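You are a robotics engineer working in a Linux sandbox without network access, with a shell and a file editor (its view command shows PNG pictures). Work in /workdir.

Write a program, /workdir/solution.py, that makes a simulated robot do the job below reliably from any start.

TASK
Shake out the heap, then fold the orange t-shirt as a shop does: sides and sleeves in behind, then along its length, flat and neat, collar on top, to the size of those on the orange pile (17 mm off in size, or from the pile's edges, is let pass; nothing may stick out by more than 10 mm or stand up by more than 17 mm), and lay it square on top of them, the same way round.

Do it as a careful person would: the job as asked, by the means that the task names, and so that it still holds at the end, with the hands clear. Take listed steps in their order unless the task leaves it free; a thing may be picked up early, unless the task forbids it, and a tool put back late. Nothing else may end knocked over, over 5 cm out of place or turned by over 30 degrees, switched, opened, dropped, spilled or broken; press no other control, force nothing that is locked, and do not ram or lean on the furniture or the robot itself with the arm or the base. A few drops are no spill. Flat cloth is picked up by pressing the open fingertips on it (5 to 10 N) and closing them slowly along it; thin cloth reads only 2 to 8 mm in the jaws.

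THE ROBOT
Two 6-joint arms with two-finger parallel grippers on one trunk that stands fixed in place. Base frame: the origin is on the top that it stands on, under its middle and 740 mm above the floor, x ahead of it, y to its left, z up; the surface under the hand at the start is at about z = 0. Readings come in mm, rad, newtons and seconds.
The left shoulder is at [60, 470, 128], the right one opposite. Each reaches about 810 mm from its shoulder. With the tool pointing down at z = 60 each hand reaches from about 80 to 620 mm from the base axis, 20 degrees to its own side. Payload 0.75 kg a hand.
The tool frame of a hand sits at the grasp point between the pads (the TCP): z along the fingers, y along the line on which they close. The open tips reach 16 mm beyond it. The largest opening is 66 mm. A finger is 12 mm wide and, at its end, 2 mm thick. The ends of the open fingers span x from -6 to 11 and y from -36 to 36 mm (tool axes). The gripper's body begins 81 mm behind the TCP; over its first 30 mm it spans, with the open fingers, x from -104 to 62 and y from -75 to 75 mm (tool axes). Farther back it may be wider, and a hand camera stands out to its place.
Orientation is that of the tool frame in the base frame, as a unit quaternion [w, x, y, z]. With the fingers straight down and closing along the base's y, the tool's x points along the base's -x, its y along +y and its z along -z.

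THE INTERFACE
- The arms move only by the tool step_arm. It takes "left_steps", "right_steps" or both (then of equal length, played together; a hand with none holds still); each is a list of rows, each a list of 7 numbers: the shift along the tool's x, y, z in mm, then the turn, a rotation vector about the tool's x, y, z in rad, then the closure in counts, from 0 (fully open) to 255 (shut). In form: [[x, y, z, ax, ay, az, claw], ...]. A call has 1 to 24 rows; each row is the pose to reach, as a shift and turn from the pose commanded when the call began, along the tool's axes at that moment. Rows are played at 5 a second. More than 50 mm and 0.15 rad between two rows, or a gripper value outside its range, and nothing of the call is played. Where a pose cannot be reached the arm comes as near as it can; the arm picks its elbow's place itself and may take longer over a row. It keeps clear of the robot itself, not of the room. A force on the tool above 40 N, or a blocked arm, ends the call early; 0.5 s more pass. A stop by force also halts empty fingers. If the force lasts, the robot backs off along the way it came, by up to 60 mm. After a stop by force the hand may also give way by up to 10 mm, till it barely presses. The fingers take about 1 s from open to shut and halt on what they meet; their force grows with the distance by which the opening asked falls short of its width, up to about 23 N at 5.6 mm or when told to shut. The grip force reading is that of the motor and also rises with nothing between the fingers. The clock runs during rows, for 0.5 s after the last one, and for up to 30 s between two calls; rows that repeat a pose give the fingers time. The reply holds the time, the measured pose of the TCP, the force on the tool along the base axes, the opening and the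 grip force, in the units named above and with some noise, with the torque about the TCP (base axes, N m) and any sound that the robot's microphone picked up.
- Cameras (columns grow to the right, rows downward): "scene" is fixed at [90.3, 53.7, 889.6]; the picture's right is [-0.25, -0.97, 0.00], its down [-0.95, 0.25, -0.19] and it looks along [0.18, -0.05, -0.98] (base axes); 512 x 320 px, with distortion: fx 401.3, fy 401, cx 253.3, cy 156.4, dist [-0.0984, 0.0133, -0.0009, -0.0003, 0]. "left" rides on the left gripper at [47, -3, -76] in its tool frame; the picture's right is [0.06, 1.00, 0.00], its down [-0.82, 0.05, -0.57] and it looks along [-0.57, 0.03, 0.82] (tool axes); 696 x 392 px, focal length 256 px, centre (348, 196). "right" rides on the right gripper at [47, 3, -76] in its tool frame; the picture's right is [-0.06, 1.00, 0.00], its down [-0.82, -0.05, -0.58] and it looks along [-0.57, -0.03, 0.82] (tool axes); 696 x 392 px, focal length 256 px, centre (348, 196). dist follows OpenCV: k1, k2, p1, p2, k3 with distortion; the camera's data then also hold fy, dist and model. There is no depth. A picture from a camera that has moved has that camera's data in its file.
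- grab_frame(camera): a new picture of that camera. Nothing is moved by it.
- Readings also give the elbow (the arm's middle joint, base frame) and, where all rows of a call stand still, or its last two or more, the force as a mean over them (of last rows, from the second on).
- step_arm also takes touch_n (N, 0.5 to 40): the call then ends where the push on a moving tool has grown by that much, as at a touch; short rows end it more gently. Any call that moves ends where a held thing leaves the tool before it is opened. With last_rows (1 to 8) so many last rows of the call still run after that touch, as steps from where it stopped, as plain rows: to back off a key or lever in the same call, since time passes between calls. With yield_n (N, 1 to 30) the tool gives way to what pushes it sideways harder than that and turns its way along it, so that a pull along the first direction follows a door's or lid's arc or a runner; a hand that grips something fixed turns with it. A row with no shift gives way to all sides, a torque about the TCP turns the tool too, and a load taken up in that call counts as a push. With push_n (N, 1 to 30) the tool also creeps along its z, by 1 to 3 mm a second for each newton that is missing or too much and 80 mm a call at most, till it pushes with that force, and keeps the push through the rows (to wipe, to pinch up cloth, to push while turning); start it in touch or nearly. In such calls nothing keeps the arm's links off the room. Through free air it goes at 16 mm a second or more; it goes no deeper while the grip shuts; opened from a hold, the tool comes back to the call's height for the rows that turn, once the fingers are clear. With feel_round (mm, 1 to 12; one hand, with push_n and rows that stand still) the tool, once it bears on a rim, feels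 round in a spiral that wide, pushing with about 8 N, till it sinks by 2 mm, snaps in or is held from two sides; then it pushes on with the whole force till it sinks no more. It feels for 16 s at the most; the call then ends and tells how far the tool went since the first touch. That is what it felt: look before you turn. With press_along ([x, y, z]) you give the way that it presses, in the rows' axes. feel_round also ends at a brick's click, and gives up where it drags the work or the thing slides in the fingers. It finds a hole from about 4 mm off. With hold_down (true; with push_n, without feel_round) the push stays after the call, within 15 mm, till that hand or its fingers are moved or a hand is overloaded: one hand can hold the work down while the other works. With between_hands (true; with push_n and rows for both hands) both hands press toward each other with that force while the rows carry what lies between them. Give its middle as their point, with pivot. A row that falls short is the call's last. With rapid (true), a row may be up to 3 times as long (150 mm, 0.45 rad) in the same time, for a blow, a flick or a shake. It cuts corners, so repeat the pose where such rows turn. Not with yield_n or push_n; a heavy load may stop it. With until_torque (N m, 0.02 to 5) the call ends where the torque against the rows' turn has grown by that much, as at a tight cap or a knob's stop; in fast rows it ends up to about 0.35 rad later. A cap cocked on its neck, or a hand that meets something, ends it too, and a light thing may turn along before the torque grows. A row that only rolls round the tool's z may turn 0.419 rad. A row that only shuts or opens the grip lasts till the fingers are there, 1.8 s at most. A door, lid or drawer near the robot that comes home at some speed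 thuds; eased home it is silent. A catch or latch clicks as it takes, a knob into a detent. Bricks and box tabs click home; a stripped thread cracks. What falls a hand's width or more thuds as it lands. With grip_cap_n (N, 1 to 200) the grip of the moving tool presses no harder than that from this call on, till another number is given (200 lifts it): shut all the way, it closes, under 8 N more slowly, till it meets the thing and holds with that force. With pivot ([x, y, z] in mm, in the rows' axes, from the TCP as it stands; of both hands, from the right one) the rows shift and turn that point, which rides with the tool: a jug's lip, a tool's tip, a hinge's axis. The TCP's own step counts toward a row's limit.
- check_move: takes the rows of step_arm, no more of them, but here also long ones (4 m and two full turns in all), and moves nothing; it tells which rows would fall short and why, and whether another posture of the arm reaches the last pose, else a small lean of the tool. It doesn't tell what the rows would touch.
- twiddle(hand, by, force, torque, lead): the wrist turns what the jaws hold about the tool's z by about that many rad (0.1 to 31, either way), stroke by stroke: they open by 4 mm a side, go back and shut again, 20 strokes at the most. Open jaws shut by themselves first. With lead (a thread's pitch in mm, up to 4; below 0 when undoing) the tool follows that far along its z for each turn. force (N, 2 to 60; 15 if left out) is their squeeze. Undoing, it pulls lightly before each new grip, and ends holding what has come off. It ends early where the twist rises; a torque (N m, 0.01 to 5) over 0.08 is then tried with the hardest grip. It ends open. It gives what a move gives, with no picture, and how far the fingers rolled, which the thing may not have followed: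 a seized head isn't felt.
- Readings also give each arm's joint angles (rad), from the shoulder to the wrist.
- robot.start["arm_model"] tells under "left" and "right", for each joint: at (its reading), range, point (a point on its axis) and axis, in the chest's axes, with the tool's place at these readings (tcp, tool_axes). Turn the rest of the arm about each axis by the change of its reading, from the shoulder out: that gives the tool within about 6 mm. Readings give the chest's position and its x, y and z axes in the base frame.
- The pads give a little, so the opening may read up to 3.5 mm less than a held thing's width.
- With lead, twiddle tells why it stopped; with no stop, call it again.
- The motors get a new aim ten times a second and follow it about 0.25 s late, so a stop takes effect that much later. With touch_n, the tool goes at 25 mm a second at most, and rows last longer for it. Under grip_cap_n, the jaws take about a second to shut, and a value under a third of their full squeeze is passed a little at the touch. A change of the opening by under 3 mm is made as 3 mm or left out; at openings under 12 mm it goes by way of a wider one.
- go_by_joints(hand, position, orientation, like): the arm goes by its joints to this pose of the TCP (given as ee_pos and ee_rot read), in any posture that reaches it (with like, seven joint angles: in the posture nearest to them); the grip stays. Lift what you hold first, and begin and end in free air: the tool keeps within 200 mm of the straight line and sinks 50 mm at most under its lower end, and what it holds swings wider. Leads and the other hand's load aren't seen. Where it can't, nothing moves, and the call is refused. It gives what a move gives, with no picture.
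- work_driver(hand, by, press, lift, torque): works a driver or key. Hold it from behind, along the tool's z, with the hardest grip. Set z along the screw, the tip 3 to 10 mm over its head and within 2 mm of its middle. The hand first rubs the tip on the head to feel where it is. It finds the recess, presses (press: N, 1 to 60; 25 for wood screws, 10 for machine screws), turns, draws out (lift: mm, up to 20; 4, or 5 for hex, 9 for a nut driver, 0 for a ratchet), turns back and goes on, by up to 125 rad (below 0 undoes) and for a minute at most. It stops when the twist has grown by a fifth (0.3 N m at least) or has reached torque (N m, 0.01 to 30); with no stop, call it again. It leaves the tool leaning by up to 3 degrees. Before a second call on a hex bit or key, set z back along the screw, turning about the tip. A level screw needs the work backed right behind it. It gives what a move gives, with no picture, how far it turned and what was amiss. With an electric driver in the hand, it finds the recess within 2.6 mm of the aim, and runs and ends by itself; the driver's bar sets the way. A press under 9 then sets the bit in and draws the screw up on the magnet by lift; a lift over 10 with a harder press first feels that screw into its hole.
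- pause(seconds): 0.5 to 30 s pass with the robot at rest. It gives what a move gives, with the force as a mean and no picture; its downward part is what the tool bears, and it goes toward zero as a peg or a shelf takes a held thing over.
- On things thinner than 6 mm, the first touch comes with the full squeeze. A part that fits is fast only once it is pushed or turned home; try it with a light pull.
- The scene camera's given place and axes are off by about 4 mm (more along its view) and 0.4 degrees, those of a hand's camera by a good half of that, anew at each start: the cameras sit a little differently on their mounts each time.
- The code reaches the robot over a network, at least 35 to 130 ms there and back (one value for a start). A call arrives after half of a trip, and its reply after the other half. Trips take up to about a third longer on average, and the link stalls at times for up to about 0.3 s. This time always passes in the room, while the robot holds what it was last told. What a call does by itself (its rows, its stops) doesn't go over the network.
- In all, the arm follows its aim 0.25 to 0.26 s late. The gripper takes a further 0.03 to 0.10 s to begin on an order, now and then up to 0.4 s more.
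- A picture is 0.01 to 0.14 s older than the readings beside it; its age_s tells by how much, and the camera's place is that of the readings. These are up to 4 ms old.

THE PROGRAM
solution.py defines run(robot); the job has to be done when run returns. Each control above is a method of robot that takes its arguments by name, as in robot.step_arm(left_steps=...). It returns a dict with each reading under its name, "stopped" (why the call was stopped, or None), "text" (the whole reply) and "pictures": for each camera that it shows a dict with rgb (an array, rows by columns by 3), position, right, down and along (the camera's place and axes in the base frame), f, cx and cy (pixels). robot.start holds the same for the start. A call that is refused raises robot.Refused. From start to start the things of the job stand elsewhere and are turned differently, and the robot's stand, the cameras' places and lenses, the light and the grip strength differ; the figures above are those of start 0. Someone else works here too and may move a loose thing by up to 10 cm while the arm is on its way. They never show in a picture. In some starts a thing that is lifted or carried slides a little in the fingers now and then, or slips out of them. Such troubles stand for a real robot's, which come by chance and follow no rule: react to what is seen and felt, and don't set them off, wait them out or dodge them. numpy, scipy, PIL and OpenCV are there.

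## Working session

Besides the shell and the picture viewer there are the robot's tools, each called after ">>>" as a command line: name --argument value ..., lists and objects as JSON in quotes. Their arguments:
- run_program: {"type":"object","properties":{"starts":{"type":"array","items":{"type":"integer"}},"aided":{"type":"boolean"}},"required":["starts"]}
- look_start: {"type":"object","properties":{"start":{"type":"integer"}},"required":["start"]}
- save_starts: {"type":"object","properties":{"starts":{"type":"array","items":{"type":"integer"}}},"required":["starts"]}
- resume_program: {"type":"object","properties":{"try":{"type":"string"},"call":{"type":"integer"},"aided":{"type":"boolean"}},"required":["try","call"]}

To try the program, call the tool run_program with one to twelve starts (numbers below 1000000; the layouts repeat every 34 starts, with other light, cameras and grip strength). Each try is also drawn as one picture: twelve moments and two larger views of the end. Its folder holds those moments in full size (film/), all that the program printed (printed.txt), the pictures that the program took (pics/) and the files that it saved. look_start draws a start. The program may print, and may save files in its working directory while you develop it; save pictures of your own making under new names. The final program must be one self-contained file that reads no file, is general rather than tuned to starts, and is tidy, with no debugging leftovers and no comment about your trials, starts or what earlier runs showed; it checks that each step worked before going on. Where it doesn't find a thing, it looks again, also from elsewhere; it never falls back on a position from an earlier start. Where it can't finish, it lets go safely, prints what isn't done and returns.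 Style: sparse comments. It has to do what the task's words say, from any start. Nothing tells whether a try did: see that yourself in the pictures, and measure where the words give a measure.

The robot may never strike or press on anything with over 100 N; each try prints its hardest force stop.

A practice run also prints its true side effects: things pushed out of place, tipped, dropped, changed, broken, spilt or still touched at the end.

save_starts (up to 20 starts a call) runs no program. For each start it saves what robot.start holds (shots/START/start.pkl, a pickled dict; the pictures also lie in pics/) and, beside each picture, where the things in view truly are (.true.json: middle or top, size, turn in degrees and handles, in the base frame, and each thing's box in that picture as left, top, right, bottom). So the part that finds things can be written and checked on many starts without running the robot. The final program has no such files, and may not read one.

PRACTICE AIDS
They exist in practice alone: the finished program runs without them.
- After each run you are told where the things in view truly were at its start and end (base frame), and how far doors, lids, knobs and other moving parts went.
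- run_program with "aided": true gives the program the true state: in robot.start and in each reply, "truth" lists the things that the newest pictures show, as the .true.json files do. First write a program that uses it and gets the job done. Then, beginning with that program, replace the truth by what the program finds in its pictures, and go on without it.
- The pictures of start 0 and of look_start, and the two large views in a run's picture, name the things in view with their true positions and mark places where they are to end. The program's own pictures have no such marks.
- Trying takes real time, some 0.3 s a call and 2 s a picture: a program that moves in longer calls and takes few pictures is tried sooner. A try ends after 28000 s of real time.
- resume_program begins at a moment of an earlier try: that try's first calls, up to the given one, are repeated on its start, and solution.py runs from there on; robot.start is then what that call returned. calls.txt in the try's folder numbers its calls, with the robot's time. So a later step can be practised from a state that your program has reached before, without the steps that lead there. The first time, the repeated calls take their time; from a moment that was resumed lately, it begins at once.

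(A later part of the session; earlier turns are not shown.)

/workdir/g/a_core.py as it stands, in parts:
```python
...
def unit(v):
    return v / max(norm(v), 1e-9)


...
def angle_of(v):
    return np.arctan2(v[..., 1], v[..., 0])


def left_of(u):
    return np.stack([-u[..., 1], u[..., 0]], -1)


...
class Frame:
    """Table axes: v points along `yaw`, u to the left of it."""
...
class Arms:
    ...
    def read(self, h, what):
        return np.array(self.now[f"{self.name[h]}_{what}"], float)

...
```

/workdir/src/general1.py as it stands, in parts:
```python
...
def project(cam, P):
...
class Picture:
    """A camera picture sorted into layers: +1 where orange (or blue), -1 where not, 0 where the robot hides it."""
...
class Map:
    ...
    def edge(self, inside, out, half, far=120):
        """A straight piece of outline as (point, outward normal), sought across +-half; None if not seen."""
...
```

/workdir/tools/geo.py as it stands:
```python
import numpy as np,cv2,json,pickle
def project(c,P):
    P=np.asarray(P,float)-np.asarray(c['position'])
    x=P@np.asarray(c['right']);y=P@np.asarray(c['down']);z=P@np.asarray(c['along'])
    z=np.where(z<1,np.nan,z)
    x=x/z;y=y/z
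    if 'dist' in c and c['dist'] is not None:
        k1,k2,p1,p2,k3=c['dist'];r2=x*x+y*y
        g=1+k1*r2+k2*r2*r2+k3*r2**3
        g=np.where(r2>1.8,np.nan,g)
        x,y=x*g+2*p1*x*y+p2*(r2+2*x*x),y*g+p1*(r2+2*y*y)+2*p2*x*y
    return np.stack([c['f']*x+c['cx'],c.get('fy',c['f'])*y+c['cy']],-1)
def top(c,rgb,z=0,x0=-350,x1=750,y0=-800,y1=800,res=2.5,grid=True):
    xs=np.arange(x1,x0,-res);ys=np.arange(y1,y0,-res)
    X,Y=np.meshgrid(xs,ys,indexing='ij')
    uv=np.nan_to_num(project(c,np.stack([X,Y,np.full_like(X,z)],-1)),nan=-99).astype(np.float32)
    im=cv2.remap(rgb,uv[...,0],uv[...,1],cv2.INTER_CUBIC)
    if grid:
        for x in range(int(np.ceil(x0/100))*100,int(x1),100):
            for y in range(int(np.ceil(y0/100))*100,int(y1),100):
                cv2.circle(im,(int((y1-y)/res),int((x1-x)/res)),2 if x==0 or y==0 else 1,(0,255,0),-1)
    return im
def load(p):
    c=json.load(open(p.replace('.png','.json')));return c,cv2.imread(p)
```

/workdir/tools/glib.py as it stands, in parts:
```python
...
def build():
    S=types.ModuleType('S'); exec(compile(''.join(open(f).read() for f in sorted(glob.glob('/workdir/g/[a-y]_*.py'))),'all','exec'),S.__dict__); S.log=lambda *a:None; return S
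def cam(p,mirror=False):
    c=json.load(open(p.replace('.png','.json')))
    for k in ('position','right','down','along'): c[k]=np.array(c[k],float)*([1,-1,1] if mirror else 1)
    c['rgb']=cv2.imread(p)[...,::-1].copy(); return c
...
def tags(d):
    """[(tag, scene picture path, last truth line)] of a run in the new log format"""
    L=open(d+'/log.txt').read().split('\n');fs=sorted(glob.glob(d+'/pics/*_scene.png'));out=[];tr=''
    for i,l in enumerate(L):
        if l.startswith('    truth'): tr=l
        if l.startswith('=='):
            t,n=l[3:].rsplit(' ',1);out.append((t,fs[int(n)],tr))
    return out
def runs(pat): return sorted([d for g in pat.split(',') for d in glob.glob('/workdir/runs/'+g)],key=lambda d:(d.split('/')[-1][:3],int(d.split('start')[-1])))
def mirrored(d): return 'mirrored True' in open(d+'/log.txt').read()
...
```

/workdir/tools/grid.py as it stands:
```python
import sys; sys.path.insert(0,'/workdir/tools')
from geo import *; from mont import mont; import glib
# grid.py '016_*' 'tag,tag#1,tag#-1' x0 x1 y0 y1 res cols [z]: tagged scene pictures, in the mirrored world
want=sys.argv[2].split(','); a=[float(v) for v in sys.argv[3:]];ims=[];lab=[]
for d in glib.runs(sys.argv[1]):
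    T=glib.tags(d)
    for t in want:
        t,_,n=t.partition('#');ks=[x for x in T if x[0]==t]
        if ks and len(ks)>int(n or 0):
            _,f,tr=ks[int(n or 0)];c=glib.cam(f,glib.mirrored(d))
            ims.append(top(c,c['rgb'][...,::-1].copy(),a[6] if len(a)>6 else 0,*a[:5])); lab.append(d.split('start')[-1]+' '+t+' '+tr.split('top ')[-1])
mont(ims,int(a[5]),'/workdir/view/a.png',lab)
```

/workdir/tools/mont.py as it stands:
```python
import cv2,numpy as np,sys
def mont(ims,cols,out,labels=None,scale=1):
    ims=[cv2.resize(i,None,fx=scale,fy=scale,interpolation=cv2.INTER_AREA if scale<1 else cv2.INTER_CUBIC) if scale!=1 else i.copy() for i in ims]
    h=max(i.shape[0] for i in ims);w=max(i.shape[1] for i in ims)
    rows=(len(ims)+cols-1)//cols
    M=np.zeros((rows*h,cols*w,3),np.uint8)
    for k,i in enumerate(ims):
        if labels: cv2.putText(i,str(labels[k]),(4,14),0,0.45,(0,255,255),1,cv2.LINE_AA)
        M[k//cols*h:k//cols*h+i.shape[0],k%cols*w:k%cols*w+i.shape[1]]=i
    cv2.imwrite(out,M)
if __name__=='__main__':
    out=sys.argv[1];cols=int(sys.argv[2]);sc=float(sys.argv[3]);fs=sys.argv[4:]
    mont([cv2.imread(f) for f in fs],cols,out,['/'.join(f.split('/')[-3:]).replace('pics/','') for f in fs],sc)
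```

View /workdir/view/a.png

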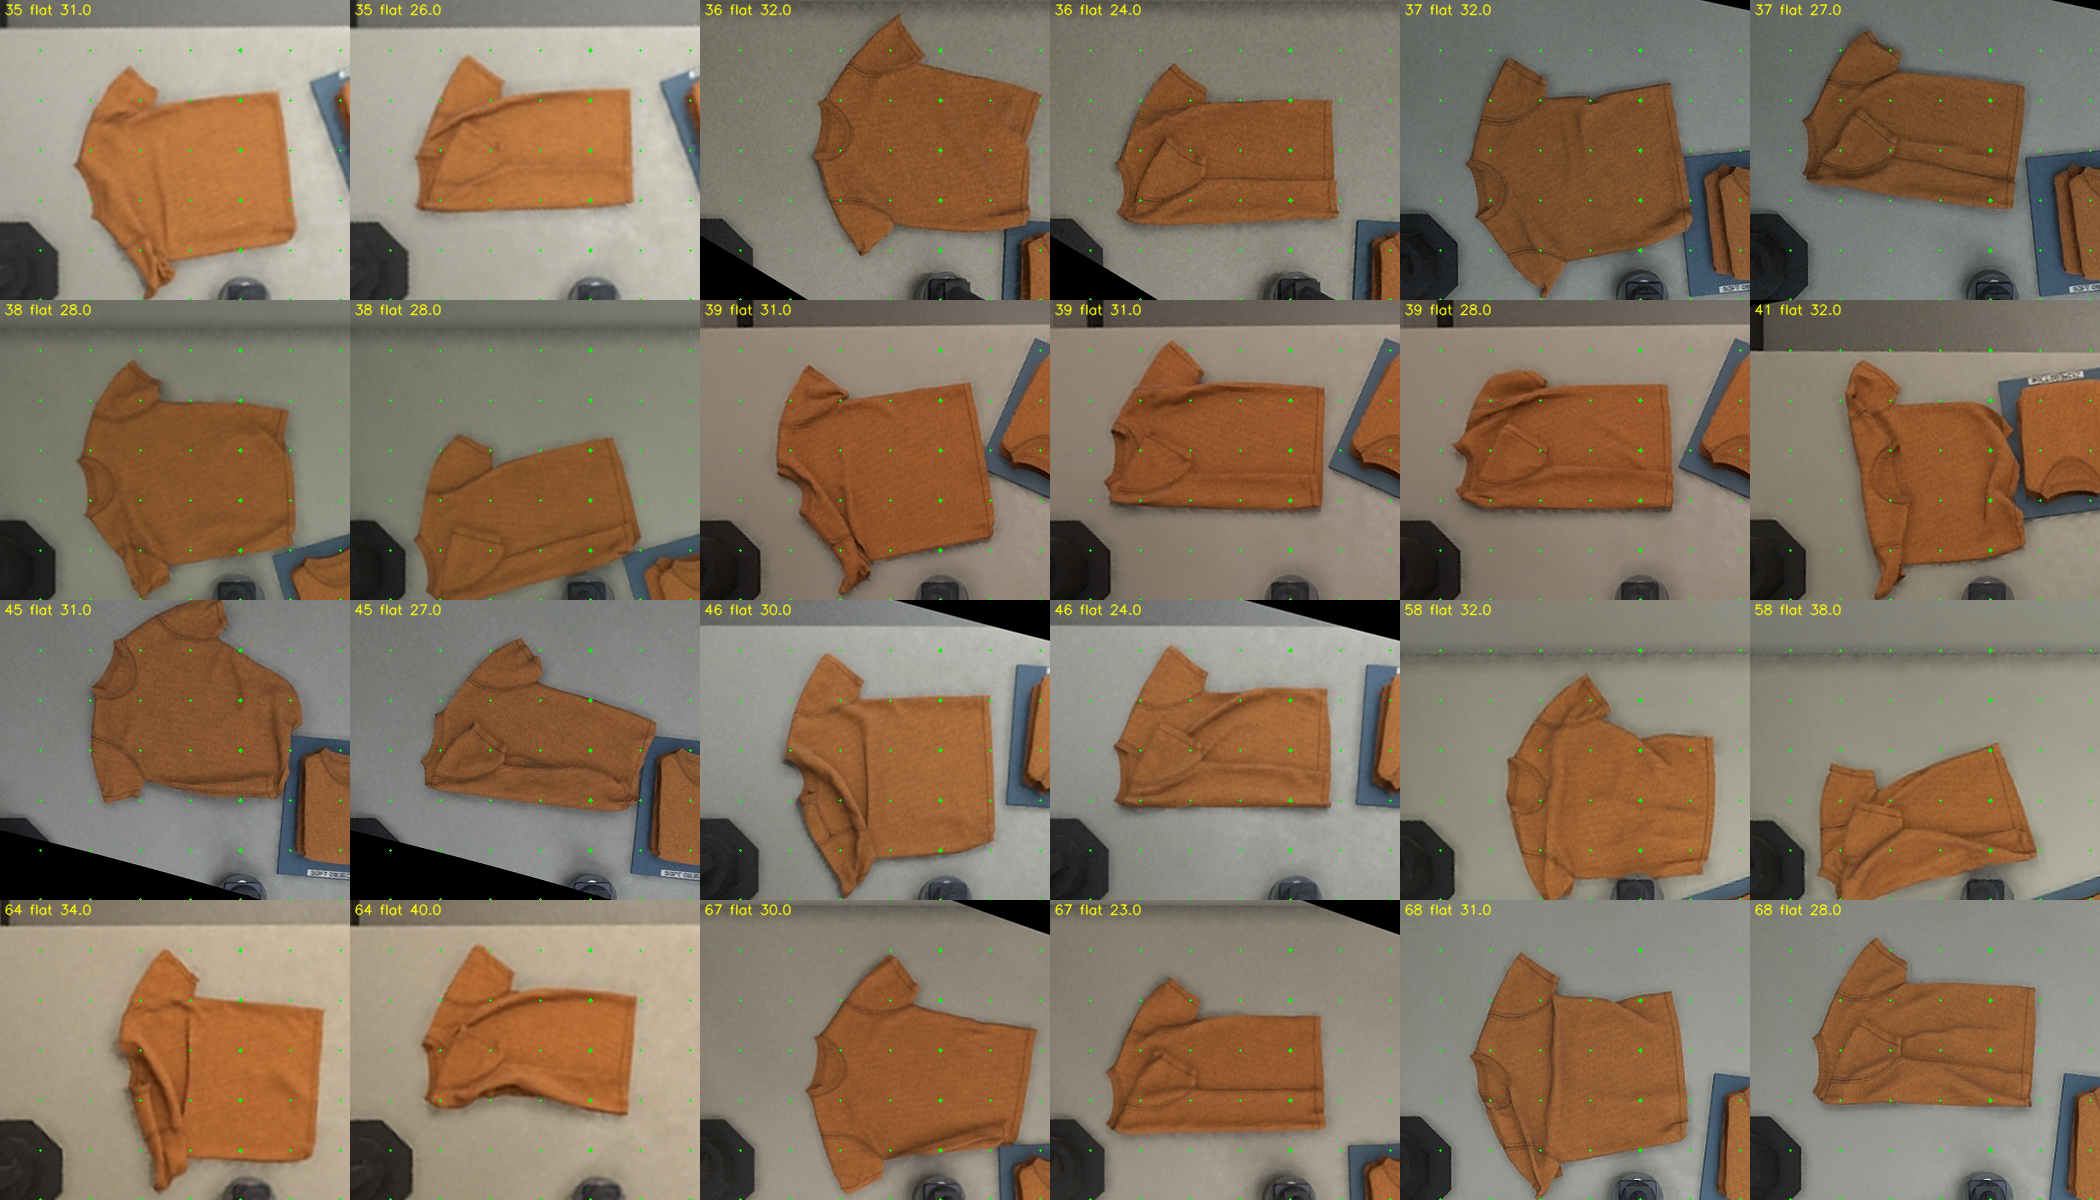

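```bash
cd /workdir; cat > /tmp/m.py <<'E'
import sys;sys.path.insert(0,'/workdir/tools')
import glib,numpy as np,re
S=glib.build()
for d in glib.runs(sys.argv[1]):
    T=glib.tags(d);m=glib.mirrored(d);n=d.split('start')[-1];L=open(d+'/log.txt').read()
    fl=[x for x in T if x[0]=='flat']
    if len(fl)<2: continue
    try:
        pile=re.findall(r'scene \[\s*(\S+?)\.\s+(\S+?)\.\s*\] (\S+)',L)[0];pile=S.Frame([float(pile[0]),float(pile[1])],float(pile[2]))
        _,f,tr=fl[-1];K=np.array(eval(tr.split()[1]),float)[:,:2];V=S.Map([S.Picture(glib.cam(f,m))],4,pile)
        hem=K[:2].mean(0);u=S.unit(K[4]-hem);v=-S.left_of(u);c=(K[4]+hem)/2
        near,out=V.edge(c-20*v,-v,160,130);F=S.Frame(near,S.angle_of(-out))
        s,t=F.of(K);print(n,'line',re.findall(r'line (\S+) collar (\S+)',L)[-1],'flat: hem',np.sort(t[:2]).round(),'cuffs',np.sort(t[2:4]).round(),'nape',round(t[4]),end=' | ')
        x=[x for x in T if x[0]=='strip']
        _,f,tr=x[-1];K=np.array(eval(tr.split()[1]),float)[:,:2];V=S.Map([S.Picture(glib.cam(f,m))],7,pile)
        s0=F.of(K[:2].mean(0))[0];s,t=F.of(K)
        W=[[V.rim(F.at(s0+a,90),k*F.v,150) for k in(-1,1)] for a in (25,110,205,300,370)]
        print('strip: hem',np.sort(t[:2]).round(),'cuffs',np.sort(t[2:4]).round(),'nape',round(t[4]),[[None if p is None else round(F.of(p)[1]) for p in w] for w in W],tr.split()[-1])
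    except Exception as e: print(n,e)
E
python3 /tmp/m.py '016_*'; python3 tools/grid.py '016_*' 'strip,stack' 50 500 -220 430 1.6 6 10
```

```text
35 line ('0.0', '121') flat: hem [ 76. 219.] cuffs [174. 307.] nape 62 | strip: hem [ 83. 172.] cuffs [105. 183.] nape 75 [[8, 194], [6, 194], [7, 192], [7, 192], [11, 194]] 33.0
36 line ('0.0', '117') flat: hem [ 62. 218.] cuffs [160. 304.] nape 82 | strip: hem [ 64. 163.] cuffs [ 96. 163.] nape 89 [[-2, 194], [2, 194], [2, 194], [4, 196], [7, 202]] 33.0
37 line ('0.004', '116') flat: hem [ 48. 234.] cuffs [142. 288.] nape 60 | strip: hem [ 63. 107.] cuffs [ 75. 151.] nape 71 [[14, 181], [11, 185], [8, 187], [9, 190], [9, 196]] 30.0
38 line ('0.0046', '113') flat: hem [ 61. 233.] cuffs [145. 316.] nape 101 | strip: hem [ 71. 151.] cuffs [ 69. 153.] nape 108 [[16, 191], [4, 188], [6, 187], [5, 186], [5, 185]] 31.0
39 line ('0.0', '114') flat: hem [ 58. 226.] cuffs [155. 273.] nape 91 | strip: hem [ 62. 163.] cuffs [162. 182.] nape 97 [[5, 191], [4, 194], [3, 194], [4, 200], [8, 212]] 47.0
45 line ('0.0061', '124') flat: hem [ 41. 184.] cuffs [130. 309.] nape 99 | strip: hem [ 51. 192.] cuffs [ 88. 137.] nape 106 [[13, 207], [4, 200], [3, 195], [4, 197], [7, 192]] 35.0
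46 line ('0.0', '101') flat: hem [ 61. 226.] cuffs [152. 315.] nape 66 | strip: hem [ 70. 156.] cuffs [ 84. 161.] nape 77 [[6, 189], [6, 195], [4, 190], [4, 197], [8, 194]] 29.0
58 line ('0.0', '126') flat: hem [ 49. 221.] cuffs [178. 257.] nape 36 | strip: hem [ 66. 145.] cuffs [128. 187.] nape 51 [[10, 188], [11, 190], [12, 186], [7, 195], [3, 190]] 37.0
64 line ('0.0', '125') flat: hem [ 56. 215.] cuffs [127. 296.] nape 45 | strip: hem [ 75. 173.] cuffs [ 94. 143.] nape 61 [[8, 198], [13, 198], [17, 194], [-7, 192], [-11, 177]] 35.0
67 line ('0.0', '115') flat: hem [ 81. 220.] cuffs [156. 304.] nape 74 | strip: hem [ 88. 173.] cuffs [ 99. 160.] nape 79 [[7, 191], [4, 193], [3, 190], [4, 193], [3, 193]] 33.0
68 line ('0.0081', '122') flat: hem [ 54. 221.] cuffs [144. 304.] nape 69 | strip: hem [ 60. 143.] cuffs [ 68. 148.] nape 75 [[6, 188], [3, 190], [2, 189], [3, 189], [-1, 188]] 37.0
```

View /workdir/view/a.png

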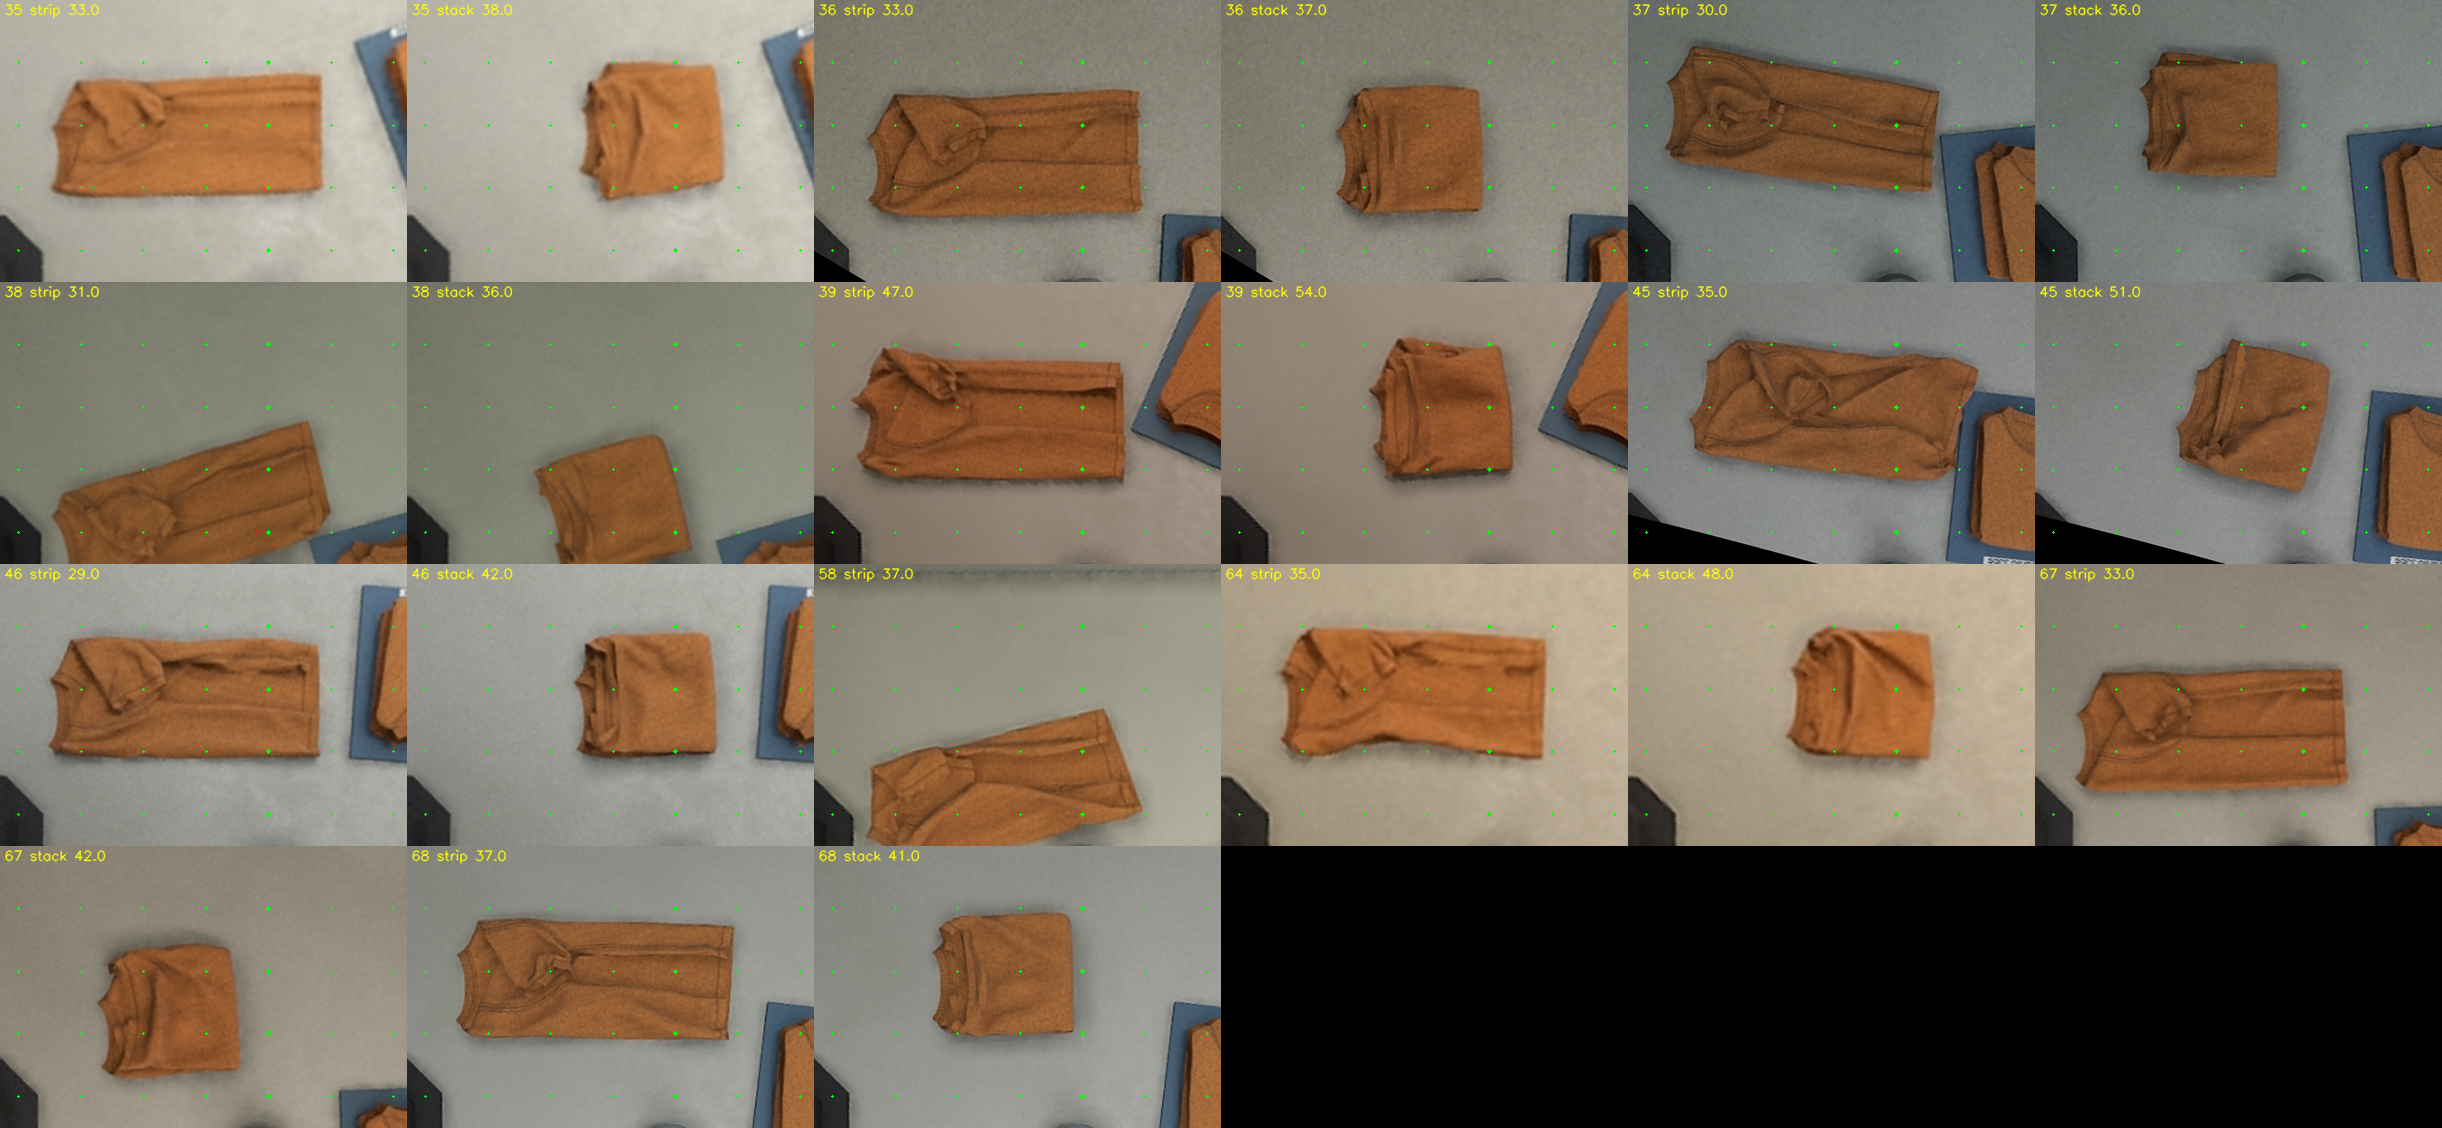

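```bash
cd /workdir; grep -h -A14 '== stack' runs/016_start36/log.txt | cut -c1-220 | head -5; for d in runs/016_*; do echo $d $(grep GRIP $d/log.txt | awk '{print $2,$4,$6}' | tr '\n' ';'); done; cat > /tmp/z.py <<'E'
import sys; sys.path.insert(0,'/workdir/tools')
from mont import mont; import glib,cv2,glob
ims=[];lab=[]
for d in glib.runs('016_start36,016_start68,016_start46,016_start37'):
    fs=sorted(glob.glob(d+'/pics/*.png'));x=[x for x in glib.tags(d) if x[0]=='strip']
    i=fs.index(x[-1][1])
    for k in (1,2,3,4):
        im=cv2.imread(fs[i+k]);ims.append(cv2.resize(im[60:392,130:570],None,fx=1.1,fy=1.1));lab.append(d.split('start')[-1]+' '+fs[i+k].split('/')[-1])
mont(ims,4,'/workdir/view/a.png',lab)
E
python3 /tmp/z.py
```

```text
== stack 11
stack 231 199
landing short 0 0 cost 37
    strain 33
[t=137.4 r=2605] 22r  | l [-69,-157,96] e[190,284,111] op 66.1 F[-2,6,-3] | r [-83,-317,96] e[226,-99,108] op 66.1 F[2,2,6]
runs/016_start35 left 3.2 17;right 4.5 19;right 2.5 16;right 4.7 18;left 2.6 16;right 2.3 12;left 2.3 14;right 4.0 18;left 4.4 13;right 7.0 22;left 0.0 15;left 0.0 14;left 0.0 17;
runs/016_start36 left 3.1 15;right 3.5 21;right 3.1 14;right 2.4 19;left 3.1 17;right 2.4 13;left 2.4 13;right 5.2 17;left 4.2 13;left 6.6 20;right 2.4 14;right 7.0 18;
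runs/016_start37 left 3.4 19;right 3.1 12;right 2.5 15;right 3.4 18;left 3.1 17;right 2.9 12;left 3.8 14;right 6.3 18;left 4.8 15;right 7.1 22;left 1.7 17;
runs/016_start38 left 2.4 17;right 3.1 21;right 2.4 13;right 5.0 19;left 3.1 17;right 2.4 13;left 3.1 14;right 5.5 18;left 6.7 15;left 2.6 19;right 7.7 22;right 0.0 19;right 2.6 22;
runs/016_start39 left 2.9 18;right 2.6 16;right 4.2 15;right 3.6 17;left 3.2 17;right 3.1 18;left 3.6 17;right 2.1 11;left 2.2 12;right 3.2 19;left 3.1 14;right 7.9 22;left 3.4 18;right 3.2 18;
runs/016_start41 left 2.9 15;right 2.5 20;right 2.9 14;right 4.7 22;left 7.6 16;
runs/016_start45 left 3.2 16;right 4.3 19;right 3.1 14;right 4.8 18;left 3.5 15;right 2.5 14;left 3.0 11;right 3.5 17;left 4.2 15;
runs/016_start46 left 3.3 16;right 4.6 20;right 3.0 14;right 4.0 19;left 3.3 17;right 2.6 14;left 3.0 13;right 4.3 18;left 5.3 15;right 5.6 23;left 2.6 14;
runs/016_start58 left 3.1 17;right 5.1 16;right 2.0 15;right 3.1 17;left 3.1 16;right 3.1 13;left 3.4 14;right 3.7 16;left 4.4 14;
runs/016_start64 left 2.2 18;right 4.4 18;right 3.3 15;right 4.4 17;left 4.2 17;right 2.9 14;left 3.3 12;right 3.3 17;left 3.7 15;right 6.8 21;left 4.2 17;right 4.2 22;
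runs/016_start67 left 2.5 18;right 5.6 22;right 2.5 15;right 3.8 19;left 2.9 17;right 2.3 15;left 2.9 14;right 4.7 16;left 5.8 15;left 1.4 16;right 6.1 22;
runs/016_start68 left 3.6 20;right 3.2 16;right 2.5 16;right 4.0 19;left 2.9 17;right 2.2 13;left 2.9 14;right 3.2 17;left 4.0 12;left 7.6 21;right 2.5 20;
```

View /workdir/view/a.png

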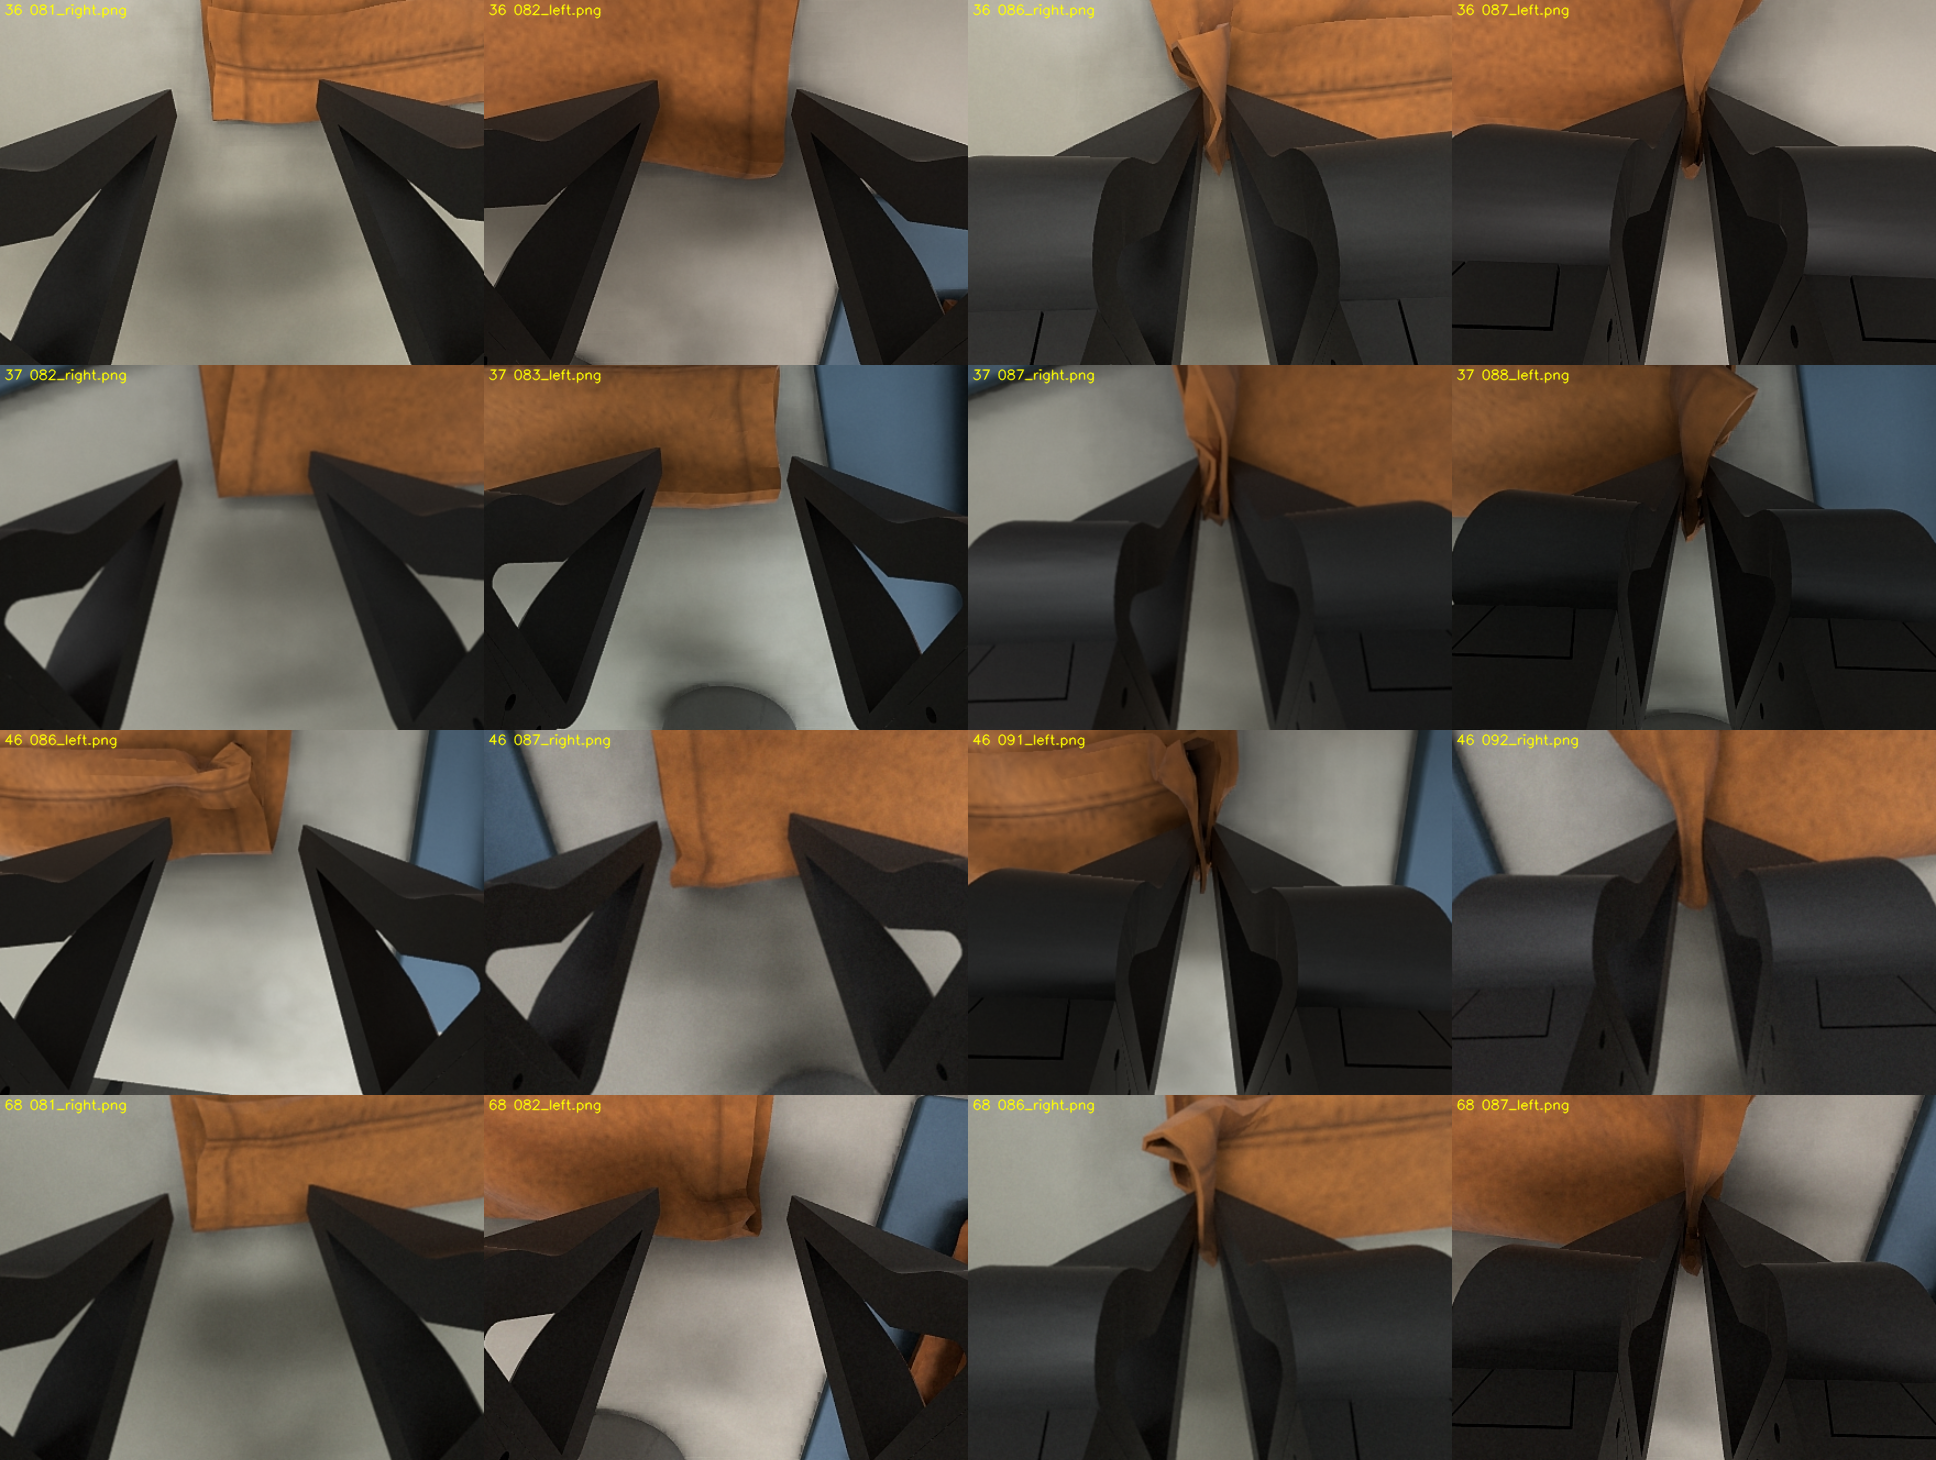

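```bash
cd /workdir; cat > /tmp/m2.py <<'E'
import sys;sys.path.insert(0,'/workdir/tools')
import glib,numpy as np,re,cv2
from mont import mont
from endv import S
ims=[];lab=[]
for d in glib.runs(sys.argv[1]):
    T=glib.tags(d);m=glib.mirrored(d);n=d.split('start')[-1]
    g={x[0]:x for x in T}
    if 'stack' not in g: continue
    _,f,tr=g['strip'];K=np.array(eval(tr.split()[1]),float)[:,:2];V=S.Map([S.Picture(glib.cam(f,m))],7)
    hem=K[:2].mean(0);u=S.unit(K[4]-hem);v=-S.left_of(u);c=(K[4]+hem)/2
    a,b=(V.edge(c,k*v,150,150) for k in(1,-1));F=S.Frame((a[0]+b[0])/2,S.angle_of(a[1]-b[1]))
    for t,z in(('strip',7),('dragged',8),('stack',15)):
        _,f,tr=g[t];K=np.array(eval(tr.split()[1]),float)[:,:2];s0=F.of(K[4])[0]
        A,B=np.meshgrid(np.arange(130,-130,-1.),np.arange(s0+40,s0-260,-1.),indexing='ij');P=F.at(B,A);c=glib.cam(f,m)
        im=cv2.remap(c['rgb'][...,::-1].copy(),S.project(c,np.concatenate([P,np.full(P.shape[:-1]+(1,),z)],-1)).astype(np.float32),None,cv2.INTER_CUBIC)
        for y in(130-92,130+92): im[y,::3]=(0,255,0)
        ims.append(im);lab.append(n+' '+t)
mont(ims,6,'/workdir/view/a.png',lab)
E
python3 /tmp/m2.py '016_*'
```

```text
(no output)
```

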